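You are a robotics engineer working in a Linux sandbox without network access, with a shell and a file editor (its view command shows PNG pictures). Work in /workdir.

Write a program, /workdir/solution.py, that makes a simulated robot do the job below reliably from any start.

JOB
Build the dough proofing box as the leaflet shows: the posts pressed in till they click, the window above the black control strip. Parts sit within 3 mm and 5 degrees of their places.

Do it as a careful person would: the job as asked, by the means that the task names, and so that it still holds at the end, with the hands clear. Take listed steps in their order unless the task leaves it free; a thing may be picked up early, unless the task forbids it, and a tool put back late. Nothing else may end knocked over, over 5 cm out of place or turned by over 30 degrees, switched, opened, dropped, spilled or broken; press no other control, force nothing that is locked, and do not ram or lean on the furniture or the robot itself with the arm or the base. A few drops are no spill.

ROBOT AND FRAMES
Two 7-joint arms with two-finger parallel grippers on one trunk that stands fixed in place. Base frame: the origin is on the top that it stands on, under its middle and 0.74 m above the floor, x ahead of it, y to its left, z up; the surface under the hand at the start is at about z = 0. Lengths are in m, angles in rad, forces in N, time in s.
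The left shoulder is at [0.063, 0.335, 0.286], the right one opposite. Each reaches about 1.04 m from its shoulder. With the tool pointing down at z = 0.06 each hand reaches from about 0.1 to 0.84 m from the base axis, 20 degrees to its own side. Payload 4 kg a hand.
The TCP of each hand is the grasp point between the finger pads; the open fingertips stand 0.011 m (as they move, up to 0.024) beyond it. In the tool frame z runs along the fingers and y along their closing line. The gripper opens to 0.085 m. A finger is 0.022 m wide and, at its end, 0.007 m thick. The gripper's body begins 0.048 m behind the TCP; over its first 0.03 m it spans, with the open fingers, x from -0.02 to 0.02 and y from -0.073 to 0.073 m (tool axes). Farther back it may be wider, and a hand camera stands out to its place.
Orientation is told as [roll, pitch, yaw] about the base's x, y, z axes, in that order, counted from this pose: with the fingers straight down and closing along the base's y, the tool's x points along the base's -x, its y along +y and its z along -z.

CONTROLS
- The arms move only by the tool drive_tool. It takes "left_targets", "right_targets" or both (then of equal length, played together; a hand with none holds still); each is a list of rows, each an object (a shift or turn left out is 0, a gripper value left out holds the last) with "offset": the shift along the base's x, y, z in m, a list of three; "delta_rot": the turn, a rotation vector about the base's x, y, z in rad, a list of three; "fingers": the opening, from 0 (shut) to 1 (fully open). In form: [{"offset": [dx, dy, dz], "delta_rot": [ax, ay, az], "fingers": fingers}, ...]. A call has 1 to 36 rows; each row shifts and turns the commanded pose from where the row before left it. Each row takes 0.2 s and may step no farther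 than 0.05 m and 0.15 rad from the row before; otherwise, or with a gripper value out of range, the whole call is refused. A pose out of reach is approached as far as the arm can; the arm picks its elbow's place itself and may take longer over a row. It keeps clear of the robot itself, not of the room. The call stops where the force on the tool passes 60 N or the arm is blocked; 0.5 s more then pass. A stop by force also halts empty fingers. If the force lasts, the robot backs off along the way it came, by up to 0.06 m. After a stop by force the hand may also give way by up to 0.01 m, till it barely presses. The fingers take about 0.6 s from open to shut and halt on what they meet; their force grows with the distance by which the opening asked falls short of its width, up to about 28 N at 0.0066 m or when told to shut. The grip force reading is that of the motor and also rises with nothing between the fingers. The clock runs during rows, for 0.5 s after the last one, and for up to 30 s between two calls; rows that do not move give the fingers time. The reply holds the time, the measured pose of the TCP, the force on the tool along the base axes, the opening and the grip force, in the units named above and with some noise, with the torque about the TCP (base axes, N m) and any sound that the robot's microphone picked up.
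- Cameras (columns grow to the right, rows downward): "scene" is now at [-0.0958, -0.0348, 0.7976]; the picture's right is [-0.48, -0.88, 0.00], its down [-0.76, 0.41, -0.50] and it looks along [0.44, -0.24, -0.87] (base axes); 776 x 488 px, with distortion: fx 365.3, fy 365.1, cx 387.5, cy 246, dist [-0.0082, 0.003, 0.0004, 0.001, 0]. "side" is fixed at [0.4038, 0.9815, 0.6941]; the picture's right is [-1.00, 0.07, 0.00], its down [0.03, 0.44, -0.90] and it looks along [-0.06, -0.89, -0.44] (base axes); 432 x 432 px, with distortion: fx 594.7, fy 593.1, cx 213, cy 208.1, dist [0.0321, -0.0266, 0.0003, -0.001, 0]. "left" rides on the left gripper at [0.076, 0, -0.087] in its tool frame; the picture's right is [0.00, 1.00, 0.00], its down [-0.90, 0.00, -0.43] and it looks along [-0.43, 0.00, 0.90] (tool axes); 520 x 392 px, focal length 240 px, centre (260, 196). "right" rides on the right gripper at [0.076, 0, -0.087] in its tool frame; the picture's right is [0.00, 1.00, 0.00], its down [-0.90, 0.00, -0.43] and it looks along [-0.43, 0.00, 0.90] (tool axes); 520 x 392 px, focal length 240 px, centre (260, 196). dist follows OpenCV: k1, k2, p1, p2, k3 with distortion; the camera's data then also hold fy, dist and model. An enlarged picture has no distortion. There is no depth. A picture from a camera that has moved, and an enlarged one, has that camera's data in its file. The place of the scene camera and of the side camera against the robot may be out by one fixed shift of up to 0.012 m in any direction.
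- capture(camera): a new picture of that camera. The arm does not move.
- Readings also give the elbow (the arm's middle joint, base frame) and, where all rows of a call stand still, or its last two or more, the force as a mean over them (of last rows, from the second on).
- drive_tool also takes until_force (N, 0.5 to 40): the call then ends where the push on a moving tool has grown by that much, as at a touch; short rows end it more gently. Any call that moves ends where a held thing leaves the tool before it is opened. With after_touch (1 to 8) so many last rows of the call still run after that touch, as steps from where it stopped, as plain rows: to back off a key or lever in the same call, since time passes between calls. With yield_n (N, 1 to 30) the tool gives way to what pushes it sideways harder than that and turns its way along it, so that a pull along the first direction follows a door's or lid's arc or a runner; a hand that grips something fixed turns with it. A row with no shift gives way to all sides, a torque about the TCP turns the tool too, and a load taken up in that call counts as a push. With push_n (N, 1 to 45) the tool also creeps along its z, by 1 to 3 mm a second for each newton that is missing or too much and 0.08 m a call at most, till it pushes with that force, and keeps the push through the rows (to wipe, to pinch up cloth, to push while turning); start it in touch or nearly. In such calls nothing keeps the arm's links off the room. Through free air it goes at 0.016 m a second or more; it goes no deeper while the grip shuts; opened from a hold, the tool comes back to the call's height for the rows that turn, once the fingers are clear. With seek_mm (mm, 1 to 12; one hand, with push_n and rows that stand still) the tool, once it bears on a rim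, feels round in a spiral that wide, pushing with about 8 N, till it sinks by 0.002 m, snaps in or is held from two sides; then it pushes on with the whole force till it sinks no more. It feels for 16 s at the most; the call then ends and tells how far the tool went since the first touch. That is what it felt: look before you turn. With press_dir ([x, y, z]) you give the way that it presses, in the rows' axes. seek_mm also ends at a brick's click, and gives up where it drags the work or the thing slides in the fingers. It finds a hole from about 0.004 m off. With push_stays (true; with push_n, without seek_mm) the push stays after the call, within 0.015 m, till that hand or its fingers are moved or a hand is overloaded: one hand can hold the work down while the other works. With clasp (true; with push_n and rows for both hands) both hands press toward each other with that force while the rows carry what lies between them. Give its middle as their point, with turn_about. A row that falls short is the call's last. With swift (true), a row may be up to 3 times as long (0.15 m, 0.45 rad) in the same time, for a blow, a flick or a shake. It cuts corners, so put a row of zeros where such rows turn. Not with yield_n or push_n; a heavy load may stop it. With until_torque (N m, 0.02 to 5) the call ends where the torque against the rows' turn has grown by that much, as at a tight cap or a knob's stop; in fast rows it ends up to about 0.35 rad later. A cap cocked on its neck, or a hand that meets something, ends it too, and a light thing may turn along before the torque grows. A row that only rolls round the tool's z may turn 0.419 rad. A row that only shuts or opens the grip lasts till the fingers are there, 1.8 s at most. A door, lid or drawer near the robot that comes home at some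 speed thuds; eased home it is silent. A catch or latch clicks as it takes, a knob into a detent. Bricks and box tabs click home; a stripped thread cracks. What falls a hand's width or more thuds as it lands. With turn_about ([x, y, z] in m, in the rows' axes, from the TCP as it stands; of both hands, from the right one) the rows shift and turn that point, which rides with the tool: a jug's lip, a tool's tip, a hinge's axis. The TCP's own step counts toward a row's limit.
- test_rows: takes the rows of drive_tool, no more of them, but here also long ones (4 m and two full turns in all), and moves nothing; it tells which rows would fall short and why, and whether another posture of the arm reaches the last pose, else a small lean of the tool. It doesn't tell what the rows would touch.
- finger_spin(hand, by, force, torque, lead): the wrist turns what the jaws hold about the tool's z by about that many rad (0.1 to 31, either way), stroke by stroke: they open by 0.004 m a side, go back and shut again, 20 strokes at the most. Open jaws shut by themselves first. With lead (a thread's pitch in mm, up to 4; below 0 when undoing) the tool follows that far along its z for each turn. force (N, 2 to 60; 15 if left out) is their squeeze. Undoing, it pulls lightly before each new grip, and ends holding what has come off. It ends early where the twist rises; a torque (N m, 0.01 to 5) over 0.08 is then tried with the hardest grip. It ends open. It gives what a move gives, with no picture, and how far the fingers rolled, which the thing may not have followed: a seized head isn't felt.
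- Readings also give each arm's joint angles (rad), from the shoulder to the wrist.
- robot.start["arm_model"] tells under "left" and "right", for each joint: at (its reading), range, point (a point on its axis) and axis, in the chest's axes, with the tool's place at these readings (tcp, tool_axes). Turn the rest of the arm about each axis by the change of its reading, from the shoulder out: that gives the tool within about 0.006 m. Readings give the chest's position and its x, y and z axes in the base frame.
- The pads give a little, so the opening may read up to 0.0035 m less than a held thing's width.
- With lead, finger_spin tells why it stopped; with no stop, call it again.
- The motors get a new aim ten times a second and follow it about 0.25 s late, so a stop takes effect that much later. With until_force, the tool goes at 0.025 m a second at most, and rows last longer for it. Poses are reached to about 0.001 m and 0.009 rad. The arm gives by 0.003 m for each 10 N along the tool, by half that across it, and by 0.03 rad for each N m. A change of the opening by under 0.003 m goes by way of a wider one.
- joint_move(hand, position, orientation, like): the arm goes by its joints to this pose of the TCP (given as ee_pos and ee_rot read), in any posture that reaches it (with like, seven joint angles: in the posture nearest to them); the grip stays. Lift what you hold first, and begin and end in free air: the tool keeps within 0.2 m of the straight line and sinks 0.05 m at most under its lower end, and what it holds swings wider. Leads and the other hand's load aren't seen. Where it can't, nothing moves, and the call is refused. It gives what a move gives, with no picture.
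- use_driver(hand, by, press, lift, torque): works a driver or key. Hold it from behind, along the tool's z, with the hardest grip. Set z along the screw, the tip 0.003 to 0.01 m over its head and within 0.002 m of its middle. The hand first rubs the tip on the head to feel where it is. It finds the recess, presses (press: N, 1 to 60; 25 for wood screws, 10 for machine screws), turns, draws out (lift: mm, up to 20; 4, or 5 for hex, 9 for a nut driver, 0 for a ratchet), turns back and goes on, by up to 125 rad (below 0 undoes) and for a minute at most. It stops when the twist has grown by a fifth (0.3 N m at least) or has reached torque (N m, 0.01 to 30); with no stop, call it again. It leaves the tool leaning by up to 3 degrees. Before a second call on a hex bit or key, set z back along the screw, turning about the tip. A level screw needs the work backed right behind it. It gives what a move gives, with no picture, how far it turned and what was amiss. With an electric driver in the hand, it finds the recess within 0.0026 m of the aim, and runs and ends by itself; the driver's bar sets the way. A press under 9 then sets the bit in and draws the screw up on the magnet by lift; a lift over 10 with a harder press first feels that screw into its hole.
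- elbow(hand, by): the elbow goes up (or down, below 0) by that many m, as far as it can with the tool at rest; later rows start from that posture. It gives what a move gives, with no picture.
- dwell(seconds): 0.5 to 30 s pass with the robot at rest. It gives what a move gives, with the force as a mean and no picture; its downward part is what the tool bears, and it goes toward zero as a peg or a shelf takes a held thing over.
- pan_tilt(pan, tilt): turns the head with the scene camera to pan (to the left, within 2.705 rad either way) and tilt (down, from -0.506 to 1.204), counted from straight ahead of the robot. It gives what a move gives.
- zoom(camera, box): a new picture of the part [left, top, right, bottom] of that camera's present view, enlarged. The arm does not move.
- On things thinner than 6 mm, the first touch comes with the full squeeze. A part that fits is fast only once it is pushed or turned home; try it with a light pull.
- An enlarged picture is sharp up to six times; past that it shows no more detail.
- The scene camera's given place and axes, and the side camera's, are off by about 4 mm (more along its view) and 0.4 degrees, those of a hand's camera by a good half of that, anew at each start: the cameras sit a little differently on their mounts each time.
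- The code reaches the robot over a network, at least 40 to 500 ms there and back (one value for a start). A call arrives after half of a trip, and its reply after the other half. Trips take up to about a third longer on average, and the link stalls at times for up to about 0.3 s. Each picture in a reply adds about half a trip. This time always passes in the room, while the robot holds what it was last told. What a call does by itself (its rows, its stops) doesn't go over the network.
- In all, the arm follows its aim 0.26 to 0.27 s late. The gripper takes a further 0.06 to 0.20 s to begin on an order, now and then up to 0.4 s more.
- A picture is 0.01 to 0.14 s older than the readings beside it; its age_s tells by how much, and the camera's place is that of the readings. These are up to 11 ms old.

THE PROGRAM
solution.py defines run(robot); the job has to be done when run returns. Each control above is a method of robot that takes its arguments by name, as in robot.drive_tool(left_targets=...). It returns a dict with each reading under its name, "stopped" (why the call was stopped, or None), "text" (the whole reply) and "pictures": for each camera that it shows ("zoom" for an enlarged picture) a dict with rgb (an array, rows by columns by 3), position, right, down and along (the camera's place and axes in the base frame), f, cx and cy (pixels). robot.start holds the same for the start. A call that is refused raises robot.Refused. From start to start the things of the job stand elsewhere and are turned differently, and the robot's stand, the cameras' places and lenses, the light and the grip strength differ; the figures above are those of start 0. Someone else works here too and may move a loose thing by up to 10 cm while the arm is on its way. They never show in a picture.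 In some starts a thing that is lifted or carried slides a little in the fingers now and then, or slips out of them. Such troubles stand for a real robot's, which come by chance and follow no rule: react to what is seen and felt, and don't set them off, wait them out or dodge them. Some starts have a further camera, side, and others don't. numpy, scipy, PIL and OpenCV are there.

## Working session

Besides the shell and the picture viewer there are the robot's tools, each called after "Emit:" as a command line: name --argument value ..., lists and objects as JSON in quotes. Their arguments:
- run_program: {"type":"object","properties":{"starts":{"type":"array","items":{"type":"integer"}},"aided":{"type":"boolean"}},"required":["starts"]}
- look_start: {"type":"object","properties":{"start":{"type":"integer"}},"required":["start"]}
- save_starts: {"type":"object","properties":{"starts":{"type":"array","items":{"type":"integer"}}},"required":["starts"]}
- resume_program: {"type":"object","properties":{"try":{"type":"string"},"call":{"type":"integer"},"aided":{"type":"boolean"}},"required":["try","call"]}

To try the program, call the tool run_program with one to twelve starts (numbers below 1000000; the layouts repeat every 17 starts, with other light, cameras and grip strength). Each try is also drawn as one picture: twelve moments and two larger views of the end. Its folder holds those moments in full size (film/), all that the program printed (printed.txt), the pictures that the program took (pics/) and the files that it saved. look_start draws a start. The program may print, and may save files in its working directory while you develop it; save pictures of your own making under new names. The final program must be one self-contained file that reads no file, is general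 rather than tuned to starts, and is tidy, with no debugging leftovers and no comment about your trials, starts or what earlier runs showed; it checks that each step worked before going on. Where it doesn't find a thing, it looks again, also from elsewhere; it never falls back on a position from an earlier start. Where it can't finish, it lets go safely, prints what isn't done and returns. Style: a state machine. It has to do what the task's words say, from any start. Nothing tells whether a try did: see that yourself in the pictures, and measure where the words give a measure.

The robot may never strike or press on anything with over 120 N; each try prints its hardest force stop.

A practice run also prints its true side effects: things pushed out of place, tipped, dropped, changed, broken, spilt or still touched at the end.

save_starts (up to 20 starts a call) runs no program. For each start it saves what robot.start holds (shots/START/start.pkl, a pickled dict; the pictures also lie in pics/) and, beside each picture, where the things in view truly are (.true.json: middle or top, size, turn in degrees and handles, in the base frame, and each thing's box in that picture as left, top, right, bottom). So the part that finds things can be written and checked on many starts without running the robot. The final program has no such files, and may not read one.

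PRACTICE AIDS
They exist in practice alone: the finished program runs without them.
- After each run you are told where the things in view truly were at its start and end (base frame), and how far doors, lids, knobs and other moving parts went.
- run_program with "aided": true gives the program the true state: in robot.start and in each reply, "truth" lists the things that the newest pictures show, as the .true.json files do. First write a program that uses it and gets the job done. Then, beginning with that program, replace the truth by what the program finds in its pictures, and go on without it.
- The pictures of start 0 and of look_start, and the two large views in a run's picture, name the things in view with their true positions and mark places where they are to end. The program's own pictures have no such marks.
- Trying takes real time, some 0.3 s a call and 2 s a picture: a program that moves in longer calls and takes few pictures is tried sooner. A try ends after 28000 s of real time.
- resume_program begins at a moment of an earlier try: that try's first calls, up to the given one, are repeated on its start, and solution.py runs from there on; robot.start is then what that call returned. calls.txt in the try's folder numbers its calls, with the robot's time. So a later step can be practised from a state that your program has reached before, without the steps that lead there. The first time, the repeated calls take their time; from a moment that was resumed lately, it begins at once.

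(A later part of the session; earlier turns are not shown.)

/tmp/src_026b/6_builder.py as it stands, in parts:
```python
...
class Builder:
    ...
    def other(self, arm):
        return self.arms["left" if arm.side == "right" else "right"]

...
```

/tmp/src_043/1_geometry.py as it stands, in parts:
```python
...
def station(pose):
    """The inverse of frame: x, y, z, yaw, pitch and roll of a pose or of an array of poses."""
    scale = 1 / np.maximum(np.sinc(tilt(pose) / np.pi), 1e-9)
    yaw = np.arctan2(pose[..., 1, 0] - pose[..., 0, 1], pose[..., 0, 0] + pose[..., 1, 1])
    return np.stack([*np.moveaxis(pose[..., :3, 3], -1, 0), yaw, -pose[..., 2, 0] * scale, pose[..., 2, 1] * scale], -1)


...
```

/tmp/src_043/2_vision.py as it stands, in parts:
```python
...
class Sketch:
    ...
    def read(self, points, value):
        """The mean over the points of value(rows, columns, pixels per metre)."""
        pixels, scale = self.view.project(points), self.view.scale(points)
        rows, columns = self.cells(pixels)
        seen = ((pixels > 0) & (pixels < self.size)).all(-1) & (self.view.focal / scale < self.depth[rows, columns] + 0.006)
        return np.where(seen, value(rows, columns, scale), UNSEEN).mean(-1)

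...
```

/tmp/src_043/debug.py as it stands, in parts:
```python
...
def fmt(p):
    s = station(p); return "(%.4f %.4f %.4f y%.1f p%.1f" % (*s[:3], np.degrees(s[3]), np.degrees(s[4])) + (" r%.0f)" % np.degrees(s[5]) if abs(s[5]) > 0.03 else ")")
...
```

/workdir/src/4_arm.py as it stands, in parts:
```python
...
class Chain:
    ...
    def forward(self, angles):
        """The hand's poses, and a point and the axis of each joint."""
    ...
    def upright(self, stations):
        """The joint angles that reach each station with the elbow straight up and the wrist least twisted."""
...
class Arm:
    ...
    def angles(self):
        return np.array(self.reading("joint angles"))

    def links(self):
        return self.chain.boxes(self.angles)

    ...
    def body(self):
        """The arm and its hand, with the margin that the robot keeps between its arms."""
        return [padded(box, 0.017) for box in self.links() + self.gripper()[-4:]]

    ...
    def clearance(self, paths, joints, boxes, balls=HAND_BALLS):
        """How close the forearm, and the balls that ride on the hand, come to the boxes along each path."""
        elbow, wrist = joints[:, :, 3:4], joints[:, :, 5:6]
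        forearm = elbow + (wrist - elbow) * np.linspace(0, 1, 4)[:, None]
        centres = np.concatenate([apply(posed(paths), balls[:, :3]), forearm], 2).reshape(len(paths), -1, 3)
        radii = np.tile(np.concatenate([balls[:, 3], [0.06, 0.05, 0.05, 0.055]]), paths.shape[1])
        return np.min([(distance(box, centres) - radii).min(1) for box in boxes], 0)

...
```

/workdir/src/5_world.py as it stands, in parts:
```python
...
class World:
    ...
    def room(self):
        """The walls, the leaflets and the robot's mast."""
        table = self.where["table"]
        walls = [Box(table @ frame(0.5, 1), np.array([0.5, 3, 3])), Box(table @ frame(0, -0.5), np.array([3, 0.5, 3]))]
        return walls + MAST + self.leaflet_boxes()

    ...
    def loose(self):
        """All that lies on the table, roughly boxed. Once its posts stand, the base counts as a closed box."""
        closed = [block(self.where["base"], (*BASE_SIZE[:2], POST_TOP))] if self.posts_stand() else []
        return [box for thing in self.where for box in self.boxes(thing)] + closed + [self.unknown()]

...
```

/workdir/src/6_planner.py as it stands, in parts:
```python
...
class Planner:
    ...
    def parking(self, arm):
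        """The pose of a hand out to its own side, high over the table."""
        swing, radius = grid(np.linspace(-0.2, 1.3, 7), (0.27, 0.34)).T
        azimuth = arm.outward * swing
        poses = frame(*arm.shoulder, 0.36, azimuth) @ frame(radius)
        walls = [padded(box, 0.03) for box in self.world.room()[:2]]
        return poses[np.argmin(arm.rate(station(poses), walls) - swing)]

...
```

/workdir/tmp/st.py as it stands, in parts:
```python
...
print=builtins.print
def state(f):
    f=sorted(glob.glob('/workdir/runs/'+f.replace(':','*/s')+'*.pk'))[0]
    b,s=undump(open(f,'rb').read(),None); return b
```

```bash
cd /workdir; cat src/debug.py; cat tmp/st.py; cat tmp/inj4.py; cat tmp/lg.sh; cat tmp/sm2.sh; cat tmp/lint.py; nproc
```

```text
# ================= development hooks (not part of the final program)
import pickle, time, copy, traceback, builtins
np.set_printoptions(precision=4, suppress=True, linewidth=200)
D = type("D", (), dict(n=0, fits=[], state="", b=None, truth=[], t0=time.time(), cpu=0))
NAMES = {"base": "proofer base", "pan": "water pan", "rack": "slatted rack", "lid": "proofer lid", "post stand": "post stand", "panel stand": "panel stand",
         "post": "corner post", "back panel": "long back panel", "side panel": "short side panel", "window": "clear window panel"}
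_log = []
def print(*a):
    with open("log.txt", "a") as f: builtins.print(*a, file=f)
    if str(a[0]).startswith(("Trouble", "Not done", "The proof")): builtins.print(*a)
_run = run
def run(robot):
    try:
        if "RESUME" in globals(): resume(robot)
        elif "main" in globals(): main(robot)
        else: _run(robot)
    except Exception:
        print(traceback.format_exc()); builtins.print(traceback.format_exc()[-300:])
import io, base64, zlib
class Pk(pickle.Pickler):
    def persistent_id(self, o):
        if o is D.b.link.robot: return "robot"
        if isinstance(o, (Kind, type)):
            for k, v in globals().items():
                if v is o and k not in ("Rotation",): return k
        if isinstance(o, np.ndarray) and o.ndim == 3 and o.size > 50000: return "zeros %d %d" % o.shape[:2]
def dump(b, state):
    f = io.BytesIO(); Pk(f).dump((b.__dict__, state, D.n, b.link.robot.start.get("arm_model") or D.model, D.truth)); open("s%03d_%s.pk" % (D.n, state), "wb").write(zlib.compress(f.getvalue()))
def undump(data, robot):
    u = pickle.Unpickler(io.BytesIO(zlib.decompress(data)))
    u.persistent_load = lambda k: robot if k == "robot" else np.zeros((*map(int, k.split()[1:]), 3), np.uint8) if k.startswith("zeros") else globals()[k]
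    d, state, D.n, D.model, D.truth = u.load()
    rb = type("R", (), dict(start={**d["link"].readings, "arm_model": D.model, "pictures": {}}))
    b = D.b = Builder(rb); b.__dict__.update(d); return b, state
def resume(robot):
    def off(data):
        r = undump(base64.b64decode(data), robot)[0].link.readings
        return sum(np.linalg.norm(np.subtract(r[k], robot.start[k])) for k in ("left_joint angles", "right_joint angles")) + abs(r["clock"] - robot.start["clock"]) / 1000
    b, state = undump(base64.b64decode(min(RESUME, key=off)), robot); D.first = D.n
    if "main" in globals(): main(robot, b)
    else: b.run(getattr(b, state))
def fmt(p):
    s = station(p); return "(%.4f %.4f %.4f y%.1f p%.1f" % (*s[:3], np.degrees(s[3]), np.degrees(s[4])) + (" r%.0f)" % np.degrees(s[5]) if abs(s[5]) > 0.03 else ")")
def versus(name, pose, h):
    L = [t for t in D.truth if t["name"] == NAMES[name.rstrip(" 1234")]]
    if not L: return ""
    c = apply(pose, (0, 0, h / 2)); t = min(L, key=lambda t: np.linalg.norm(c - t["centre"]))
    e = (np.array(t["centre"]) - c) @ pose[:3, :3] * 1e3
    return " TRUE-EST(%.1f %.1f %.1f y%.1f tilt%d)" % (*e, wrap(t["yaw"] - np.degrees(station(pose)[3]), 90), t["tilt"])
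def hook(cls, name):
    def deco(f):
        old = getattr(cls, name)
        def new(self, *a, **k): return f(old, self, *a, **k)
        new.__name__ = name; setattr(cls, name, new)
    return deco
@hook(Link, "call")
def _(old, self, control, **a):
    r = old(self, control, **a); D.n += 1
    if "truth" in r and r.get("pictures"): D.truth = r["truth"]
    if control == "drive_tool":
        h = "left" if "left_targets" in a else "right"
        extra = [(k, v) for k, v in r.items() if k not in self.robot.start and "allow" not in k and "so far" not in k and not k.startswith("stopped")]
        if r["stopped"] or extra or "until_force" in a or "push_n" in a or "fingers" in a[h + "_targets"][0] and len(a[h + "_targets"]) == 1:
            print("      #%d" % D.n, h[0], fmt(D.b.arms[h].pose), "F", r[h + "_wrist_force"], "T", r[h + "_torque"], "op", r[h + "_opening"], str(r["stopped"] or "")[:70], extra or "")
    return r
@hook(Eyes, "view")
def _(old, self, camera, shot, close=False):
    v = old(self, camera, shot, close); b = D.b
    part = b.todo[0].name if b.todo else "end"
    d = dict(shot={**shot, "rgb": cv2.imencode(".png", np.asarray(shot["rgb"]))[1]}, camera=camera, close=close, mount=self.mounts[camera].copy(), truth=D.truth,
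             readings={k: x for k, x in self.link.readings.items() if k not in ("pictures", "text", "truth")}, model=self.link.robot.start.get("arm_model") or D.model,
             where=copy.deepcopy(b.world.where), leaflets=list(b.world.leaflets), parts=[(p.holder, p.offset.copy()) for p in b.world.parts], part=part, state=D.state,
             plan=None)
    pickle.dump(d, open("v%03d_%s_%s_%s.pkl" % (D.n, part.replace(" ", ""), D.state, camera), "wb"))
    return v
_fit, _search = fit, search
def fit(*a, **k):
    D.fit = _fit(*a, **k); D.fits.append(D.fit); return D.fit
def search(*a, **k):
    D.search = _search(*a, **k); return D.search
def height(w, thing):
    return {"base": BASE_SIZE, **STANDS}[thing][2] if thing in ("base", *STANDS) else w.on(thing)[0].kind.size[2]
@hook(World, "find")
def _(old, self, thing, view, reach=None):
    r = old(self, thing, view, reach)
    print("    #%d find" % D.n, thing, reach, "%.2f" % D.search[1], (fmt(self.where[thing]) + versus(thing, self.where[thing], height(self, thing))) if r else "NO"); return r
@hook(World, "measure")
def _(old, self, thing, view, **k):
    r = old(self, thing, view, **k)
    print("    #%d measure" % D.n, thing, "%.2f/%d w%.2f" % (D.fit.support, D.fit.count, D.fit.weakest), np.round(D.fit.values * 1e3, 1), versus(thing, D.fit.pose, height(self, thing))); return r
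@hook(World, "find_room")
def _(old, self, view):
    r = old(self, view); print("    room", r, fmt(self.where["table"]), [fmt(p) for p in self.leaflets]); return r
@hook(Builder, "measure_hold")
def _(old, self, *a):
    D.fits = []; r = old(self, *a); p = self.part
    if not D.fits: self.eyes.look(self.arm.side, self.world.part_boxes([p], 0.015))
    nominal = self.arm.pose @ inverse(p.grip); h = self.world.pose(p)
    print("    #%d hold" % D.n, "%.2f" % max([f.support for f in D.fits] + [0]), "" if len(D.fits) < 12 else "WIDE", "" if r else "UNSEEN", "nominal", versus(p.name, nominal, p.kind.size[2]), "fit", versus(p.name, h, p.kind.size[2]), "p%.1f" % np.degrees(station(inverse(nominal) @ h)[4]))
    if D.state == "align" and EXTRA: self.eyes.look("scene", self.world.part_boxes([p], 0.03))
    return r
@hook(Builder, "calibrate_on")
def _(old, self, arm, thing):
    r = old(self, arm, thing); print("    mount", arm.side, thing, r, "%.2f/%d" % (D.fit.support, D.fit.count), np.round(self.eyes.mounts[arm.side] * 1e3, 2), versus(thing, self.world.where[thing], height(self.world, thing))); return r
@hook(World, "spot")
def _(old, self, part, views):
    r = old(self, part, views); print("    #%d spot" % D.n, *[fmt(p @ part.kind.centre) + versus(part.name, p, part.kind.size[2]) for p in r]); return r
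@hook(World, "confirm")
def _(old, self, part, views, pose):
    r = old(self, part, views, pose); p = D.fit.pose
    print("    #%d confirm" % D.n, r, "%.2f/%d" % (D.fit.support, D.fit.count), fmt(p @ part.kind.centre), "tilt %.0f" % np.degrees(tilt(p)), versus(part.name, p, part.kind.size[2]),
          ["%.2f" % groove_contrast(views, q) for q in (p, p @ POST.upended)] if part.kind is POST else ""); return r
EXTRA = False
_names = list(Builder.__dict__)
for _name in [n for n in _names[_names.index("survey"):] if not n.startswith("_") and n != "next_part"]:
    @hook(Builder, _name)
    def _(old, self, name=_name):
        D.state, D.b = name, self
        print("#%d t=%.0f real=%.0f %s %s" % (D.n, self.link.readings["clock"], time.time() - D.t0, name.upper(), self.todo[0].name if self.todo else ""))
        if D.n - getattr(D, "first", 0) > globals().get("LIMIT", 1300): raise SystemError("call limit")
        if name in ("choose", "lost", "recover", "experiment", "locate", "carry", "hand_over"): dump(self, name)
        for f in globals().get("BEFORE", []): f(self, name)
        r = old(self)
        if name in ("choose", "carry") and self.todo and self.plan.arm and (name == "choose" or r.__name__ == "hand_over"):
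            print("    plan", type(self.plan).__name__, self.plan.arm.side, "cost %.2f" % self.plan.cost, *[k + fmt(v) for k, v in self.plan._asdict().items() if np.shape(v) == (4, 4)] if type(self.plan) is not Raising else ("backstop", fmt(self.plan.backstop), "hinge", fmt(self.plan.hinge.pose), self.plan.hinge[1:]), getattr(self.plan, "shift", ""))
        if name == "carry" and r.__name__ == "align": print("    seat", fmt(self.place), "hand", fmt(self.arm.pose))
        if name in ("seat", "press") and self.part.holder in self.arms: print("    over seat %.1f" % (1e3 * self.height_over_seat()), self.link.clicked)
        if name == "retry": print("    nudge", self.nudge * 1e3, "aim error", inverse(self.world.where["base"] @ self.place)[:2] @ self.world.pose(self.part)[:, 3] * 1e3)
        if name == "tamp": print("    tamp", self.home, "%.1f" % (1e3 * room_left(self.world.part_boxes([self.part]), hand_balls(0), self.arm.pose)))
        if name == "check":
            p = self.part; print("    placed", p.name, versus(p.name, self.world.pose(p), p.kind.size[2]), "fit %.2f/%d" % (D.fit.support, D.fit.count), np.round(D.fit.values * 1e3, 1))
        return r
@hook(World, "slip_of")
def _(old, self, part, view):
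    D.fits = []; r = old(self, part, view); f = max(D.fits, key=lambda f: f.count)
    print("    #%d slip" % D.n, None if r is None else np.round(r * [1e3, 1e3, 57.3], 1), "%.2f/%d w%.2f" % (f.support, f.count, f.weakest), versus(part.name, self.pose(part), part.kind.size[2])); return r
"""load a dumped state offline"""
import sys,glob,os
os.chdir('/tmp')
exec(''.join(open(f).read() for f in sorted(glob.glob('/workdir/src/[1-9]_*.py'))+['/workdir/src/debug.py']))
print=builtins.print
def state(f):
    f=sorted(glob.glob('/workdir/runs/'+f.replace(':','*/s')+'*.pk'))[0]
    b,s=undump(open(f,'rb').read(),None); return b

LIMIT = 850
DROPS = None
@hook(Link, "call")
def _(old, self, control, **a):
    global DROPS, RNG, OFF, WEAK
    if DROPS is None:
        RNG = np.random.default_rng(int(np.asarray(self.robot.start["pictures"]["scene"]["rgb"]).sum()) % 99991 if self.robot.start.get("pictures") else 1)
        order = list(RNG.permutation(["post 1", "post 2", "post 3", "post 4"]))
        DROPS = [order[0], RNG.choice(["back panel", "side panel 1", "side panel 2", "window", "pan", "rack", "lid"])]
        OFF = {order[1]: RNG.uniform(0.002, 0.005) * np.array([np.cos(t := RNG.uniform(0, 6.28)), np.sin(t)])}
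        WEAK = order[2]
        print("PLAN", DROPS, OFF, WEAK)
    b = D.b
    if control == "drive_tool" and D.state == "seat" and b.part.name == WEAK and "until_force" in a:
        a["until_force"] = 3.0
    if control == "drive_tool" and D.state == "carry" and b.part.name in DROPS and b.arm.side + "_targets" in a:
        key = b.arm.side + "_targets"; rows = a[key]
        if len(rows) > 6:
            DROPS.remove(b.part.name); k = int(1 + RNG.uniform() ** 1.5 * (len(rows) - 2))
            print("INJECT", b.part.name, k, "of", len(rows))
            rows = [dict(r) for r in rows[:k + 4]]; rows[k]["fingers"] = min(1.0, b.part.kind.width / 0.085 + 0.35)
            old(self, control, **{key: rows + [{}] * (len(rows) < 36)})
            r = old(self, control, **{key: [{"fingers": 0.0}]}); r["stopped"] = "injected"
            return r
    return old(self, control, **a)

def _off(b, name):
    if name == "align" and b.part.name in OFF:
        b.nudge = OFF.pop(b.part.name); print("INJECT aim", b.nudge * 1e3)
BEFORE = [_off]
#!/bin/bash
# usage: lg.sh run from to [extra grep -v]
sed -e 's/TRUE-EST/TE/g; s/stopped in row [0-9]* (\(left\|right\) hand): //; s/the force on the tool changed by as\( m[uch]*\)\?/TOUCH/; s/\[(.left_mean force.*//; s/ 0.0000//g; s/ real=[0-9]*//; s/ p-\?0.0)/)/g; s/ tilt0//g; s/  */ /g' /workdir/runs/$1/log.txt | awk -v a=$2 -v b=$3 '{ if (match($0,/#[0-9]+/)) n=substr($0,RSTART+1,RLENGTH-1)+0; if (n>=a && n<=b) print }' | grep -v "CHOOSE\|RELEASE\|CHECK\|GRIP\|SEAT${4:+\|$4}" | cut -c1-170
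#!/bin/bash
# sm2.sh run-prefix: one compact story per try
for d in /workdir/runs/$1*; do echo "== $(basename $d)"; python3 - $d/log.txt <<'P'
import sys,re
out=[];astray=False
for l in open(sys.argv[1]):
    l=l.strip(); m=re.match(r'#(\d+) t=\d+ real=\d+ (\w+) (.*)',l)
    if m:
        n,s,p=m.groups()
        if s=='LOST': out.append('\n LOST %s#%s'%(p,n)); astray=True
        elif s in('RETRY',): out.append('r')
        elif s in('RECOVER','SET_DOWN','HAND_OVER','LET_LIE','LET_GO','TIP_UP','CATCH','SEARCH','INSPECT','LOCATE','GIVE_UP'): out.append(s[:7].lower()+n)
    elif l.startswith('INJECT'): out.append('inj')
    elif 'confirm' in l:
        m=re.search(r'confirm (\w)\w+ (\S+) \((\S+) (\S+) (\S+).*tilt (\d+) *(?:TRUE-EST\((\S+) (\S+) (\S+))?',l); g=m.groups()
        out.append('[%s %.2f %.2f %.3f%s]'%(g[0],*map(float,g[2:5]),' e%.0f'%sum(float(x)**2 for x in g[6:9])**.5 if g[6] else ''))
    elif l.startswith('plan') and astray:
        w=l.split(); out.append('%s-%s%.0f'%(w[1][:4],w[2][0],float(w[4])))
    elif l.startswith('placed') and astray: out.append('PLACED'); astray=False
    elif l.startswith('Trouble') and 'left the f' not in l: out.append('{%s}'%' '.join(l.split()[2:7]))
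    elif l.startswith(('Not done','Traceback')): out.append('\n '+l)
s=' '.join(out); s=re.sub(r'(?: r)+(?= )',lambda m:' r%d'%(len(m.group())//2),s); print(s[:1500])
P
done
import ast,re,collections
s=open('/workdir/solution.py').read(); t=ast.parse(s); W=collections.Counter(re.findall(r'\w+',s))
print('once:',[w for w in {n.name for n in ast.walk(t) if isinstance(n,(ast.FunctionDef,ast.ClassDef))}|{n.id for n in ast.walk(t) if isinstance(n,ast.Name) and isinstance(n.ctx,ast.Store)}|{n.attr for n in ast.walk(t) if isinstance(n,ast.Attribute) and isinstance(n.ctx,ast.Store)}|{a.asname or a.name for n in ast.walk(t) if isinstance(n,(ast.Import,ast.ImportFrom)) for a in n.names} if W[w]==1])
for f in ast.walk(t):
    if isinstance(f,ast.FunctionDef):
        st={n.id for n in ast.walk(f) if isinstance(n,ast.Name) and isinstance(n.ctx,ast.Store)}|{a.arg for a in f.args.args}; ld={n.id for n in ast.walk(f) if isinstance(n,ast.Name) and isinstance(n.ctx,ast.Load)}
        if st-ld-{'_','self'}: print('unused in',f.name,st-ld-{'_','self'})
print('long',collections.Counter(len(l)//5*5 for l in s.split('\n') if len(l)>120))
for i,l in enumerate(s.split('\n')):
    if len(l)>125: print(i+1,l)
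2
```

```bash
cd /workdir; ls runs/045_start119 | head -5; grep -n "INJECT" runs/045_start119/log.txt; grep -n "RETRY" runs/045_start119/log.txt | head -3; n=$(grep -n "INJECT aim" runs/045_start119/log.txt | cut -d: -f1); sed -n "$((n)),$((n+45))p" runs/045_start119/log.txt | sed -e 's/TRUE-EST/TE/g; s/stopped in row [0-9]* (\(left\|right\) hand): //; s/the force on the tool changed by as\( m[uch]*\)\?/TOUCH/' | cut -c1-220
```

```text
calls.txt
film
film.png
log.txt
pics
236:INJECT aim [1.0289 4.5891]
871:INJECT post 4 4 of 36
250:#216 t=414 real=483 RETRY post 3
266:#230 t=460 real=573 RETRY post 3
282:#244 t=508 real=654 RETRY post 3
INJECT aim [1.0289 4.5891]
    #204 measure base 0.96/155 w0.88 [ 0.4 -0.2 -0.3  0.5]  TE(-0.7 0.2 0.8 y0.2 tilt0)
    #205 hold 0.94   nominal  TE(-0.2 -0.2 -0.1 y0.1 tilt1) fit  TE(0.1 -0.1 0.1 y0.1 tilt1) p-0.1
      #207 r (0.2063 -0.1537 0.1663 y67.4 p-0.3) F [-0.3, 0.4, -0.2] T [-0.02, -0.02, -0.04] op 0.0201  
#210 t=386 real=428 SEAT post 3
      #211 r (0.2054 -0.1536 0.1593 y67.6 p0.1) F [-0.8, -0.3, 0.5] T [-0.03, 0.01, 0.0] op 0.0201 TOUCH 
    #212 hold 0.76   nominal  TE(0.4 0.0 0.2 y0.4 tilt0) fit  TE(0.7 0.3 10.1 y0.4 tilt0) p-0.4
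      #213 r (0.2026 -0.1522 0.1566 y68.4 p0.3) F [0.9, -1.5, 8.6] T [-0.18, -0.05, 0.02] op 0.0201  [('left_mean force', [-0.01, 0.04, 0.01]), ('right_mean force', [-0.51, 0.32, 7.48]), ('the right tool went since the f
    over seat 7.7 False
#213 t=406 real=469 PRESS post 3
      #214 r (0.2042 -0.1483 0.1506 y68.5 p-0.7) F [1.0, 2.3, 16.0] T [0.08, -0.07, 0.04] op 0.0201  
      #215 r (0.2046 -0.1484 0.1377 y68.5 p-0.8) F [0.5, 3.4, 19.0] T [0.12, 0.02, -0.01] op 0.0201  
      #216 r (0.2050 -0.1469 0.1238 y68.6 p-0.9) F [-1.0, 5.4, 28.4] T [0.1, 0.21, -0.02] op 0.0207  
    over seat -25.0 False
#216 t=414 real=483 RETRY post 3
    nudge [0. 0.] aim error [1.7785 0.7924]
#217 t=417 real=488 ALIGN post 3
    #218 measure base 1.00/130 w1.00 [-0.1  0.2 -0.1  0.2]  TE(-0.6 -0.0 0.6 y0.2 tilt0)
    #219 hold 0.55 WIDE  nominal  TE(-1.6 -0.2 33.1 y-0.4 tilt11) fit  TE(-1.1 0.0 43.0 y-0.5 tilt11) p-0.4
      #221 r (0.2014 -0.1516 0.1757 y67.4 p-0.4) F [-0.6, -0.2, -1.2] T [0.02, 0.02, 0.02] op 0.0207  
#224 t=428 real=508 SEAT post 3
      #225 r (0.2013 -0.1524 0.1612 y67.6 p-0.4) F [-0.2, 0.2, -0.4] T [0.01, -0.03, 0.01] op 0.0207  
      #226 r (0.2026 -0.1515 0.1441 y68.0 p-0.3) F [-0.3, 0.6, -0.4] T [0.01, 0.0, -0.01] op 0.0207  
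      #227 r (0.2051 -0.1424 0.1232 y68.3 p1.0) F [1.0, 0.9, 8.7] T [-0.12, -0.02, 0.04] op 0.0207  [('left_mean force', [0.01, 0.02, -0.01]), ('right_mean force', [0.57, 0.85, 7.02]), ('the right tool went since the fir
    over seat -25.6 False
#227 t=454 real=563 PRESS post 3
      #228 r (0.2048 -0.1422 0.1233 y68.3 p1.2) F [0.5, -0.1, 4.1] T [-0.05, 0.04, -0.01] op 0.0207 TOUCH 
      #229 r (0.2041 -0.1436 0.1232 y68.4 p1.0) F [-0.2, -1.2, 2.7] T [-0.09, 0.05, 0.01] op 0.0207 TOUCH 
      #230 r (0.2073 -0.1370 0.1191 y68.3 p0.6) F [1.0, 6.4, 36.7] T [-0.37, 0.3, -0.05] op 0.0207  
    over seat -29.7 False
#230 t=460 real=573 RETRY post 3
    nudge [2. 0.] aim error [-5.0879 -0.2636]
#231 t=463 real=577 ALIGN post 3
    #232 measure base 1.00/128 w1.00 [ 0.1 -0.3 -0.3 -0.3]  TE(-0.7 0.3 0.8 y0.2 tilt0)
    #233 hold 0.51 WIDE  nominal  TE(1.0 -0.2 35.1 y-0.3 tilt15) fit  TE(1.6 0.1 44.9 y-0.4 tilt15) p-0.4
      #235 r (0.2016 -0.1538 0.1749 y67.5 p-0.3) F [0.4, 0.3, -0.2] T [0.01, 0.0, 0.0] op 0.0207  
#238 t=475 real=597 SEAT post 3
      #239 r (0.2005 -0.1541 0.1621 y67.5 p-0.4) F [-0.1, -0.5, -0.3] T [-0.03, -0.02, 0.01] op 0.0207  
      #240 r (0.2025 -0.1533 0.1434 y68.0 p-0.3) F [-0.2, 0.5, -0.5] T [-0.02, 0.01, 0.01] op 0.0207  
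      #241 r (0.1981 -0.1549 0.1233 y67.7 p0.6) F [1.9, -3.2, 11.1] T [-0.4, -0.05, 0.02] op 0.0207  [('left_mean force', [-0.03, -0.07, 0.03]), ('right_mean force', [-0.15, 0.52, 7.15]), ('the right tool went since the 
    over seat -25.5 False
#241 t=501 real=643 PRESS post 3
      #242 r (0.1978 -0.1540 0.1230 y67.6 p0.6) F [0.0, -1.3, 2.8] T [-0.11, 0.03, -0.02] op 0.0207 TOUCH 
      #243 r (0.1984 -0.1530 0.1227 y67.6 p0.1) F [0.2, 0.4, -0.4] T [0.0, 0.0, -0.03] op 0.0207 TOUCH 
      #244 r (0.2011 -0.1466 0.1199 y67.7 p-0.4) F [-0.5, 0.4, 1.4] T [0.01, -0.03, -0.01] op 0.0207 TOUCH 
    over seat -29.0 False
```

```bash
cd /workdir; sed -n 1,135p src/3_things.py
```

```text
# ---------------------------------------------------------------- the things, and how they look

BASE_SIZE = (0.2242, 0.1742, 0.039)
BASE_TOP = 0.034
SOCKET_X, SOCKET_Y, SOCKET_HALF, SOCKET_FLOOR = 0.095, 0.070, 0.0103, 0.014
STRIP_Y = -0.0795
POST_SIZE, POST_CORE, POST_FOOT = (0.0197, 0.0197, 0.135), 0.0043, 0.02
POST_TOP = SOCKET_FLOOR + POST_SIZE[2]
PANEL_HEIGHT, PANEL_THICKNESS, LONG_PANEL, SHORT_PANEL = 0.1145, 0.004, 0.179, 0.129
PAN_SIZE, PAN_ROUNDING = (0.095, 0.056, 0.016), 0.009
RACK_SIZE = (0.152, 0.106, 0.030)
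SLATS, SLAT_HALF, SLAT_FOOT = (-0.047, -0.0157, 0.0157, 0.047), 0.006, 0.021
LID_SIZE = (0.223, 0.173, 0.038)
LID_PLUG, LID_TOP = 0.008, 0.0108
POST_STAND_SIZE = (0.21, 0.0593, 0.026)
PANEL_STAND_SIZE = (0.14, 0.164, 0.03)
SLOT_FLOOR, RIB_SIZE, RIBS_SIZE = 0.008, (0.104, 0.018, 0.03), (0.104, 0.144, 0.03)
POST_SLOTS = (-0.0825, -0.0275, 0.0275, 0.0825)
PANEL_SLOTS = (-0.063, -0.021, 0.021, 0.063)
LEAFLET_WIDTH, LEAFLET_LENGTH, LEAFLET_SLOPE = 0.42, 0.3, 1.085
TABLE_DEPTH, TABLE_TOP = 0.8, Box(frame(z=-0.5), np.array([3, 3, 0.5]))
SIDES = np.array([(1, 0, 0), (-1, 0, 0), (0, 1, 0), (0, -1, 0)])


def table_cues(margin):
    """The table's right, back and front edges, counted from its back right corner."""
    right = grid(np.linspace(-0.76, -0.04, 20), 0, 0)
    back = grid(0, np.linspace(0.04, 1.3, 25), 0)
    front = back - [TABLE_DEPTH, 0, 0]
    return [Cue(WARM, 0.2, points + np.multiply(inward, margin), points - np.multiply(inward, margin))
            for points, inward in ((right, (0, 1, 0)), (back, (-1, 0, 0)), (front, (1, 0, 0)))]


def leaflet_board(pose):
    """The frame of a leaflet's sloping board: x across it, y up it."""
    return pose @ rigid((0, 0, 0), (LEAFLET_SLOPE, 0, 0))


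def leaflet_cues(margin):
    board = leaflet_board(np.eye(4))

    def foot(offset):
        return apply(board, grid(spread(0.19, 12), -offset, 0))

    def sides(offset, low, high):
        return apply(board, grid(both(LEAFLET_WIDTH / 2 + offset), np.linspace(low, high, 6), 0))

    def head(offset):
        return apply(board, grid(spread(0.19, 8), LEAFLET_LENGTH + offset, 0))

    return [Cue(COOL, 0.35, foot(-margin), foot(margin)),
            Cue(BLUE, 0.4, sides(-margin, 0.015, 0.13), sides(margin, 0.015, 0.13)),
            Cue(BLUE, 0.15, np.concatenate([sides(-margin, 0.15, 0.28), head(-margin)]),
                np.concatenate([sides(margin, 0.15, 0.28), head(margin)]))]


def base_cues(margin):
    sockets = grid(both(SOCKET_X), both(SOCKET_Y), BASE_TOP)
    beside = np.concatenate([sockets * [1, 0.6, 1], sockets * [0.65, 1, 1]])
    return [Cue(COOL, 0.35, *outline(BASE_SIZE[0] / 2, BASE_SIZE[1] / 2, (0, BASE_TOP), margin)),
            Cue(LIGHT, 0.35, beside, np.tile(sockets, (2, 1)))]


def corner_cues(margin):
    """The tops of the four posts on the base, and the slats of the rack between them."""
    tops = grid(both(SOCKET_X), both(SOCKET_Y), POST_TOP)
    blocks = (tops[:, None] + grid(both(1), both(1), 0) * max(0.0085 - margin, 0.002)).reshape(-1, 3)
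    slats, ends = grid(spread(0.05, 5), SLATS, BASE_TOP + RACK_SIZE[2]), grid(both(1), SLATS, BASE_TOP + RACK_SIZE[2])
    return [Cue(GREEN, 0.15, blocks, stacked(blocks, grid(both(0.025), both(0.025), 0))),
            Cue(WARM, 0.3, *[stacked(slats, grid(0, both(aside), 0)) for aside in (max(SLAT_HALF - margin, 0), 0.0157)]),
            Cue(WARM, 0.3, ends * [RACK_SIZE[0] / 2 - margin, 1, 1], ends * [RACK_SIZE[0] / 2 + margin, 1, 1])]


def strip_cues():
    strip = grid(spread(0.06, 9), (STRIP_Y - BASE_SIZE[1] / 2) / 2, BASE_TOP)
    return [Cue(LIGHT, 1.0, strip * [1, -1, 1], strip)]


def lid_cues(margin):
    around = grid(both(0.035), both(0.035), LID_TOP)
    knob = grid(both(0.005), both(0.005), LID_SIZE[2] - 0.004)
    return [Cue(COOL, 0.35, *outline(LID_SIZE[0] / 2, LID_SIZE[1] / 2, LID_TOP, margin)),
            Cue(GREEN, 0.25, knob, around)]


def pan_cues(margin):
    inner, outer = outline(PAN_SIZE[0] / 2, PAN_SIZE[1] / 2, (0.004, PAN_SIZE[2]), margin)
    return [Cue(COOL, 0.35, inner[side], outer[side]) for side in (slice(0, 14, 2), slice(1, 14, 2), slice(14, 24))]


def rack_cues(margin):
    along, top = spread(0.05, 5), RACK_SIZE[2]
    slats = grid(along, SLATS, top)
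    ends = grid(both(1), SLATS, 1)
    half = RACK_SIZE[0] / 2
    return [Cue(LIGHT, 0.35, slats, slats + [0, 0.0157, 0]), Cue(LIGHT, 0.35, slats, slats - [0, 0.0157, 0]),
            Cue(LIGHT, 0.35, ends * [half - margin, 1, top], stacked(ends * [half + margin, 1, top], grid(0, 0, (0, -top)))),
            Cue(YELLOW, 0.06, slats, slats * [1, 0, 0] + np.sign(slats) * [0, 0.09, 0])]


def post_stand_cues(slots):
    """The stand with posts in these slots."""
    def model(margin):
        posts = grid(slots, 0, np.linspace(0.04, 0.135, 6))
        half = np.array(POST_STAND_SIZE) / 2
        return [Cue(GREEN, 0.35, posts, stacked(posts, [(0.0275, 0, 0), (-0.0275, 0, 0), (0, 0.03, 0), (0, -0.03, 0)])),
                Cue(LIGHT, 0.25, *outline(half[0], half[1], POST_STAND_SIZE[2], margin))]
    return model


def panel_stand_cues(panels):
    """The stand with white panels, given as (slot, length), in it."""
    def model(margin):
        top = SLOT_FLOOR + PANEL_HEIGHT
        cues = [Cue(LIGHT, 0.15, *outline(PANEL_STAND_SIZE[0] / 2, PANEL_STAND_SIZE[1] / 2, SLOT_FLOOR, margin))]
        for slot, length in panels:
            rim = grid(spread(length / 2 - margin, 8), slot, top)
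            face = grid(both(length / 2 - margin), slot, np.linspace(0.07, top - 0.005, 3))
            cues.append(Cue(BLUE, 0.15, np.concatenate([rim, rim, face]),
                            np.concatenate([rim + [0, 0.013, 0], rim - [0, 0.013, 0],
                                            face + np.sign(face) * [2 * margin, 0, 0]])))
        return cues
    return model


def upper(outward):
    return outward[2] > 0


def top_edges(size, tint, trim=0.004, radius=0.0):
    """The upper edges that outline a block of this size."""
    high = np.array(size) * [0.5, 0.5, 1]
    return lambda eye: silhouette(high * [-1, -1, 0], high, eye, tint, trim, radius, keep=upper)
```

```bash
cd /workdir; sed -n '/^class Kind/,$p' src/3_things.py | head -120; bash tmp/lg.sh 045_start106 380 445 "measure\|find" | head -40
```

```text
class Kind:
    """How a kind of part looks, and how it is gripped and seated. Heights are those of the part's foot."""
    size: tuple
    edges: object
    shape: Shape
    grip_height: float          # of the TCP above the foot
    width: float                # opening that holds it
    gape: float                 # opening that passes over it
    headings: int               # evenly spaced turns of the hand that can grip it
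    symmetry: int               # evenly spaced turns at which it fits its seat
    offsets: tuple              # where along it the fingers may grip
    look_height: float          # how far above the grip the hand stands to see it whole
    entry: float                # height over the table at which it starts to enter its seat
    slack: float                # how far above its seat a touch may stop it once it has entered
    push: float                 # the force that takes it over the lead-in of its seat

    @property
    def turns(self):
        return np.arange(self.symmetry) * 2 * np.pi / self.symmetry

    @property
    def centre(self):
        return frame(z=self.size[2] / 2)

    @property
    def upended(self):
        return self.centre @ frame(pitch=np.pi) @ inverse(self.centre)

    @property
    def flips(self):
        """The ways up in which it is the same."""
        return np.array([np.eye(4), self.upended] if self in PANELS else [np.eye(4)])

    @property
    def rise(self):
        """How far above a grip the hand has to be able to stand."""
        return max(self.entry + 0.03, self.look_height) + 0.01

    @property
    def slender(self):
        """Whether it may fall over, and may be passed from hand to hand."""
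        return self is POST or self in PANELS

    def laid_flat(self, pose):
        """The nearest pose in which it lies on the table with its thinnest way up."""
        middle = pose @ self.centre
        axis = np.argmax((np.abs(middle[2, :3]) + 1) * np.isclose(self.size, min(self.size)))
        up = middle[:3, axis] * np.copysign(1, middle[2, axis])
        turn = unit(np.cross(up, (0, 0, 1))) * np.arccos(min(up[2], 1))
        return rigid((*middle[:2, 3], min(self.size) / 2), turn) @ frame(*-middle[:3, 3]) @ pose


PAN = Kind(PAN_SIZE, pan_edges, plate_shape(PAN_SIZE, PAN_SIZE[2]),
           0.022, 0.056, 0.078, 2, 2, (0, -0.02, 0.02), 0.12, 0.039, 0.012, 4)
RACK = Kind(RACK_SIZE, rack_edges, RACK_SHAPE, 0.039, 0.0435, 0.050, 2, 2, (0, -0.02, 0.02), 0.15, 0.039, 0.008, 4)
POST = Kind(POST_SIZE, post_edges, POST_SHAPE, 0.125, 0.02, 0.04, 4, 4, (0,), 0.12, BASE_TOP, 0.013, 9)
LONG, SHORT = (Kind((length, PANEL_THICKNESS, PANEL_HEIGHT), panel_edges(length), panel_shape(length),
                    0.106, PANEL_THICKNESS, 0.032, 2, 2, (0, -0.015, 0.015), 0.13, POST_TOP, 0.033, 6)
               for length in (LONG_PANEL, SHORT_PANEL))
LID = Kind(LID_SIZE, lid_edges, plate_shape(LID_SIZE, LID_TOP), 0.040, 0.029, 0.064, 12, 2, (0,), 0.2, POST_TOP, 0.004, 5)
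PANELS = (LONG, SHORT)
LID_SEAT = POST_TOP - LID_PLUG


@dataclass(eq=False)
class Part:
    """A part lies at `offset` in the frame of its `holder`: itself, a stand, the base or a hand."""
    name: str
    kind: Kind
    seats: list
    holder: str
    offset: np.ndarray
    grip: np.ndarray = None     # the pose in its frame at which a hand took it
    astray: bool = False        # it has lain, or been jolted, otherwise than it was set out


def solid(kind, pose):
    """The boxes that closely enclose a part."""
    sizes = [(*LID_SIZE[:2], LID_TOP), (LID.width, LID.width, LID_SIZE[2])] if kind is LID else [kind.size]
    return [block(pose, size) for size in sizes]


def parts_in_order():
    """The parts in the order of the leaflet's steps, each with the seats that suit it in the base's frame."""
    def loose(name, kind, height):
        return Part(name, kind, [frame(z=height)], name, np.eye(4))

    def panel(name, kind, slot, *seats):
        return Part(name, kind, [frame(x, y, BASE_TOP, yaw) for x, y, yaw in seats],
                    "panel stand", frame(0, PANEL_SLOTS[slot], SLOT_FLOOR))

    sockets = list(frame(*grid(both(SOCKET_X), both(SOCKET_Y), SOCKET_FLOOR).T))
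    sides = [(x, 0, np.pi / 2) for x in both(SOCKET_X)]
    return [loose("pan", PAN, BASE_TOP), loose("rack", RACK, BASE_TOP),
            *[Part(f"post {number}", POST, sockets, "post stand", frame(x, 0, SLOT_FLOOR))
              for number, x in enumerate(POST_SLOTS[::-1], 1)],
            panel("back panel", LONG, 3, (0, SOCKET_Y, 0)),
            panel("side panel 1", SHORT, 2, *sides), panel("side panel 2", SHORT, 1, *sides),
            panel("window", LONG, 0, (0, -SOCKET_Y, 0)),
            loose("lid", LID, LID_SEAT)]

 #380 r (0.2405 -0.4396 0.1810 y-23.3 p-0.4) F [-0.1, 0.0, -0.7] T [0.0, 0.04, -0.01] op 0.0001 
 #381 r (0.2402 -0.4396 0.1722 y-23.3 p-0.3) F [-0.2, 0.2, 1.1] T [0.0, 0.02, 0.02] op 0.0001 TOUCH 
 tamp True -0.0
 placed side panel 2 TE(0.9 -0.8 -0.3 y0.5) fit 0.95/300 [-0.5 -1.2 0.4 -0.5]
 plan Fetch left cost 2.02 reach(-0.0150 0.1072 y0.0 p-8.6) grip(-0.0150 0.1072 y0.0 p-8.6) 
#383 t=805 APPROACH window
 #392 l (0.1097 -0.0970 0.1134 y-82.2 p-8.8) F [-0.4, 1.0, 0.4] T [-0.03, 0.02, -0.02] op 0.0328 
 #396 l (0.1084 -0.0974 0.1156 y-82.2 p-8.5) F [-0.5, -1.2, 0.1] T [-0.01, 0.09, 0.01] op 0.0039 
#396 t=833 LIFT window
#397 t=836 CARRY window
INJECT window 10 of 20
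 #398 l (0.1735 -0.1795 0.2851 y-106.9 p-8.6) F [-0.3, -1.0, 0.1] T [-0.01, 0.01, -0.03] op 0.0341 [('heard', 'thud')]
 #399 l (0.1733 -0.1794 0.2853 y-106.9 p-8.7) F [-0.5, 0.2, -0.3] T [0.02, 0.02, 0.01] op 0.0002 
Trouble: the window has left the fingers
#399 t=842 LOST window
#400 t=843 LOCATE window
 #417 spot (-0.0665 -0.0788 0.0617 y97.8 p9.7 r-153) TE(232.7 356.5 -137.6 y-17.8 tilt91) (0.3098 -0.2435 0.1196 y-25.7 p87.0 r-6) TE(65.7 380.2 -152.2 y15.7 tilt91) (0.4
 #436 confirm False 0.34/282 (-0.0674 -0.0769 0.0515 y86.7 p-4.5 r-149) tilt 149 TE(235.6 341.2 -165.0 y-6.7 tilt91) 
Trouble: the right arm has no clear way
#436 t=942 RECOVER window
Trouble: the right arm has no clear way
#436 t=942 RECOVER window
Trouble: the right arm has no clear way
#436 t=942 RECOVER window
Trouble: the right arm has no clear way
#436 t=942 RECOVER window
Trouble: the right arm has no clear way
#436 t=942 RECOVER window
Trouble: the right arm has no clear way
#436 t=942 RECOVER window
Trouble: the right arm has no clear way
#436 t=942 RECOVER window
Trouble: the right arm has no clear way
#436 t=942 RECOVER window
Trouble: the right arm has no clear way
#436 t=942 RECOVER window
Trouble: the right arm has no clear way
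#436 t=942 RECOVER window
Trouble: the right arm has no clear way
#436 t=942 RECOVER window
```

```bash
cd /workdir; ls runs/045_start106/*.pk | tail -25 | xargs -n1 basename | tr '\n' ' '; echo; ls runs/045_start133/*.pk | xargs -n1 basename | tr '\n' ' '; echo; grep -n "Trouble" runs/045_start133/log.txt | head -30; grep -c . runs/042_start1011/log.txt; bash tmp/sm2.sh 042_start1011
```

```text
s126_carry.pk s138_choose.pk s149_carry.pk s151_lost.pk s152_locate.pk s182_choose.pk s189_carry.pk s191_carry.pk s204_choose.pk s216_carry.pk s229_choose.pk s243_carry.pk s267_choose.pk s281_carry.pk s294_choose.pk s303_carry.pk s322_choose.pk s333_carry.pk s352_choose.pk s364_carry.pk s383_choose.pk s397_carry.pk s399_lost.pk s400_locate.pk s436_recover.pk 
s041_choose.pk s046_choose.pk s049_choose.pk s050_recover.pk s053_choose.pk s065_carry.pk s077_choose.pk s092_carry.pk s106_choose.pk s120_carry.pk s122_lost.pk s123_locate.pk s154_choose.pk s161_carry.pk s163_carry.pk s176_choose.pk s189_carry.pk s203_choose.pk s216_carry.pk s229_choose.pk s240_carry.pk s250_choose.pk s263_carry.pk s282_choose.pk s294_carry.pk s313_choose.pk s327_carry.pk s346_choose.pk s357_carry.pk s376_choose.pk s392_carry.pk s394_lost.pk s395_locate.pk s415_recover.pk s419_locate.pk s439_recover.pk s443_locate.pk s463_recover.pk s467_locate.pk s487_recover.pk s491_locate.pk s511_recover.pk s515_locate.pk s535_recover.pk s539_locate.pk s559_recover.pk s563_locate.pk s583_recover.pk s587_locate.pk s607_recover.pk s611_locate.pk s631_recover.pk s635_locate.pk s655_recover.pk s659_locate.pk s679_recover.pk s683_locate.pk s703_recover.pk s707_locate.pk s727_recover.pk s731_locate.pk s763_choose.pk s777_carry.pk s789_choose.pk 
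66:Trouble: the left arm has no clear way
148:Trouble: the post 1 has left the fingers
466:Trouble: the lid has left the fingers
492:Trouble: the right arm has no clear way
521:Trouble: the right arm has no clear way
551:Trouble: the right arm has no clear way
580:Trouble: the right arm has no clear way
609:Trouble: the right arm has no clear way
639:Trouble: the right arm has no clear way
668:Trouble: the right arm has no clear way
697:Trouble: the right arm has no clear way
726:Trouble: the right arm has no clear way
755:Trouble: the right arm has no clear way
785:Trouble: the right arm has no clear way
814:Trouble: the right arm has no clear way
843:Trouble: the right arm has no clear way
873:Trouble: the right arm has no clear way
517
== 042_start1011
r r4 
 LOST post 2#202 locate203 [T 0.30 -0.15 0.035] Fetc-r7 inspect240 PLACED
```

```bash
cd /workdir; cat > tmp/q1.py <<'E'
exec(open('/workdir/tmp/st.py').read())
b=state('045_start106:436_recover'); w=b.world
for s,a in b.arms.items(): print(s, fmt(a.pose), a.angles, a.chain.upright(station(a.pose)[None])[0])
print('range', b.arms['right'].chain.range.T)
print('aim', b.aim[0].side, fmt(b.aim[1]), 'parked', b.planner.parked)
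arm=b.arms['right']
fixed = w.room() + arm.links()[:1] + arm.other.body()
names=['wall','wall','mast0','mast1']+['leaf']*len(w.leaflets)+['owncol']+['other%d'%i for i in range(8)]
st=station(arm.pose)[None,None]; j=arm.chain.forward(arm.angles[None])[1][None]
print([(n,round(float(arm.clearance(st,j,[f])[0]),3)) for n,f in zip(names,fixed)])
print([round(float(arm.clearance(st,j,[f])[0]),3) for f in w.loose()])
print('table',fmt(w.where['table']), 'park', fmt(b.planner.parking(arm)))
E
python3 tmp/q1.py; sed -n '/^ *41[0-9]\b/,/^ *44[0-9]\b/p' runs/045_start106/calls.txt | cut -c1-200 | head -30; bash tmp/lg.sh 042_start1011 135 203 "measure\|find" | head -60
```

```text
left (0.1525 0.6574 0.3594 y74.3 p0.1) [-1.279  0.068  0.016  1.62   0.003  1.456 -0.002] [-1.2961  0.0686  0.      1.6189  0.003   1.4562 -0.0004]
right (-0.0978 -0.1283 0.2386 y89.8 p-28.5) [ 2.69  -0.208 -0.089  2.414  0.611  0.841 -1.606] [ 2.7996 -0.2091  0.      2.4149  0.6329  0.8587 -1.6358]
range [[-3.0543 -2.1991 -3.0543  0.0349 -3.0543 -2.042  -3.0543]
 [ 3.0543  2.1991  3.0543  2.5307  3.0543  2.042   3.0543]]
aim right (0.2783 -0.3446 0.3330 y90.0 p0.0) parked {'left'}
[('wall', 0.493), ('wall', 0.567), ('mast0', 0.133), ('mast1', 0.036), ('leaf', 0.545), ('leaf', 0.725), ('owncol', 0.124), ('other0', 0.369), ('other1', 0.366), ('other2', 0.496), ('other3', 0.718), ('other4', 0.73), ('other5', 0.73), ('other6', 0.72), ('other7', 0.783)]
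[0.354, 0.395, 0.366, 0.435, 0.454, 0.303, 0.33, 0.441, 0.318, 0.346, 0.429, 0.24, 0.411, 0.192, 0.295, 0.219]
table (0.7000 -0.9850 0.0000 y0.6 p0.0) park (0.1511 -0.6577 0.3600 y-74.5 p-0.0)
410 875.0 s dwell
411 875.3 s capture
412 879.7 s drive_tool
413 881.0 s dwell
414 881.2 s capture
415 885.4 s drive_tool
416 886.7 s dwell
417 886.9 s capture
418 905.6 s drive_tool
419 910.7 s joint_move
420 912.0 s dwell
421 912.3 s zoom
422 914.8 s drive_tool
423 917.1 s joint_move
424 918.4 s dwell
425 918.6 s zoom
426 922.6 s drive_tool
427 923.9 s dwell
428 924.2 s zoom
429 927.1 s drive_tool
430 930.0 s joint_move
431 931.4 s dwell
432 931.6 s zoom
433 935.8 s drive_tool
434 940.5 s joint_move
435 941.8 s dwell
436 942.0 s zoom
 #135 r (0.3066 -0.1111 0.1587 y81.7 p-0.9) F [0.8, -1.8, 0.9] T [-0.07, 0.07, 0.03] op 0.0199 TOUCH 
 #136 r (0.3071 -0.1104 0.1587 y81.7 p-0.9) F [-0.2, 0.0, 1.7] T [-0.02, -0.02, -0.01] op 0.0199 TOUCH 
 #137 r (0.3083 -0.1095 0.1585 y81.9 p-1.1) F [0.2, -1.3, 2.5] T [0.0, 0.01, 0.0] op 0.0199 TOUCH 
 over seat 7.5 False
#137 t=246 RETRY post 2
 nudge [0. 0.] aim error [-2.2732 1.392 ]
#138 t=249 ALIGN post 2
 #140 hold 0.85 nominal fit p-0.9
 #142 r (0.3069 -0.1100 0.1706 y82.0 p-1.1) F [0.6, -0.1, -1.2] T [-0.01, 0.02, -0.04] op 0.0199 
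 #146 r (0.3075 -0.1102 0.1584 y81.9 p-1.1) F [-0.8, 0.1, 0.7] T [0.02, 0.03, -0.01] op 0.0199 
 #147 r (0.3077 -0.1099 0.1584 y82.0 p-1.1) F [-0.5, -0.6, 0.7] T [-0.04, 0.05, 0.0] op 0.0199 TOUCH 
 over seat 12.8 False
#147 t=263 PRESS post 2
 #148 r (0.3079 -0.1101 0.1584 y82.0 p-1.1) F [-0.3, 0.2, 1.1] T [-0.06, 0.02, 0.01] op 0.0199 TOUCH 
 #149 r (0.3080 -0.1103 0.1585 y82.0 p-1.1) F [0.4, 0.6, 0.8] T [0.01, 0.0, 0.01] op 0.0199 TOUCH 
 #150 r (0.3090 -0.1076 0.1578 y82.0 p-1.6) F [-0.3, 0.3, 2.3] T [-0.04, -0.04, 0.02] op 0.0199 TOUCH 
 over seat 12.2 False
#150 t=270 RETRY post 2
 nudge [2. 0.] aim error [-5.1326 2.1265]
#151 t=272 ALIGN post 2
 #153 hold 0.56 nominal fit p-0.9
 #155 r (0.3062 -0.1129 0.1723 y82.0 p-0.8) F [0.2, 0.2, -0.4] T [0.0, 0.01, -0.01] op 0.0199 
 #159 r (0.3058 -0.1111 0.1577 y82.0 p-0.8) F [0.5, 0.2, -0.7] T [0.03, 0.0, 0.01] op 0.0199 
 #160 r (0.3061 -0.1108 0.1568 y81.9 p-0.7) F [-0.1, 1.6, -0.2] T [0.01, -0.04, -0.02] op 0.0199 TOUCH 
 over seat 11.2 False
#160 t=286 PRESS post 2
 #161 r (0.3057 -0.1106 0.1568 y81.9 p-0.6) F [1.3, -0.5, 0.9] T [0.02, -0.03, -0.03] op 0.0199 TOUCH 
 #162 r (0.3072 -0.1074 0.1559 y82.0 p-1.1) F [-0.7, 0.1, 1.8] T [-0.04, 0.03, -0.01] op 0.0199 TOUCH 
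 #163 r (0.3092 -0.1014 0.1529 y82.2 p-2.2) F [-3.9, 6.8, 32.3] T [0.1, 0.44, 0.02] op 0.0199 
 over seat 7.3 False
#163 t=293 RETRY post 2
 nudge [-2. 0.] aim error [-4.9047 0.6298]
#164 t=296 ALIGN post 2
 #166 hold 0.39 nominal fit p-0.9
 #168 r (0.3060 -0.1082 0.1708 y82.0 p-0.7) F [0.0, 0.1, -0.7] T [-0.04, -0.03, -0.01] op 0.0199 
 #172 r (0.3063 -0.1086 0.1576 y82.0 p-1.2) F [-0.5, 0.2, -0.5] T [-0.06, -0.05, 0.0] op 0.0199 
 #173 r (0.3074 -0.1081 0.1544 y82.0 p-0.9) F [-0.5, 0.1, 2.0] T [-0.04, 0.02, -0.02] op 0.0199 TOUCH 
 over seat 8.8 False
#173 t=309 PRESS post 2
 #174 r (0.3077 -0.1080 0.1544 y82.0 p-0.9) F [-0.4, 0.5, 1.0] T [-0.02, 0.03, 0.01] op 0.0199 TOUCH 
 #175 r (0.3081 -0.1044 0.1535 y82.0 p-1.1) F [-1.0, 0.7, 1.3] T [-0.03, 0.02, -0.02] op 0.0199 TOUCH 
 #176 r (0.3103 -0.0979 0.1501 y82.1 p-2.1) F [-4.4, 7.4, 32.7] T [0.05, 0.48, -0.1] op 0.0199 
 over seat 4.5 False
#176 t=316 RETRY post 2
 nudge [0. 2.] aim error [-5.9047 1.0194]
#177 t=318 ALIGN post 2
 #179 hold 0.43 nominal fit p-0.9
 #181 r (0.3092 -0.1102 0.1724 y82.0 p-1.2) F [0.1, 0.8, 0.3] T [-0.04, -0.02, -0.03] op 0.0199 
 #185 r (0.3085 -0.1099 0.1567 y82.0 p-0.7) F [0.0, -0.3, 0.4] T [0.0, -0.01, -0.01] op 0.0199 
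 #186 r (0.3089 -0.1120 0.1419 y81.9 p-0.3) F [-0.6, -3.3, 2.5] T [-0.28, 0.04, 0.0] op 0.0199 
 over seat -3.7 False
#186 t=333 PRESS post 2
 #187 r (0.3086 -0.1113 0.1322 y81.9 p-0.3) F [-0.6, -2.7, 5.5] T [-0.38, 0.12, -0.01] op 0.0199 
 #188 r (0.3082 -0.1119 0.1175 y81.9) F [-0.9, -5.0, 3.8] T [-0.46, 0.03, 0.02] op 0.0199 
 #189 r (0.3105 -0.1063 0.1059 y82.0 p-1.0) F [-0.6, 2.5, 14.5] T [-0.28, 0.21, -0.05] op 0.0199 
 over seat -39.7 False
#189 t=341 RETRY post 2
 nudge [ 0. -2.] aim error [-1.496 1.6798]
#190 t=344 ALIGN post 2
 #192 hold 0.17 UNSEEN nominal fit p-0.9
```

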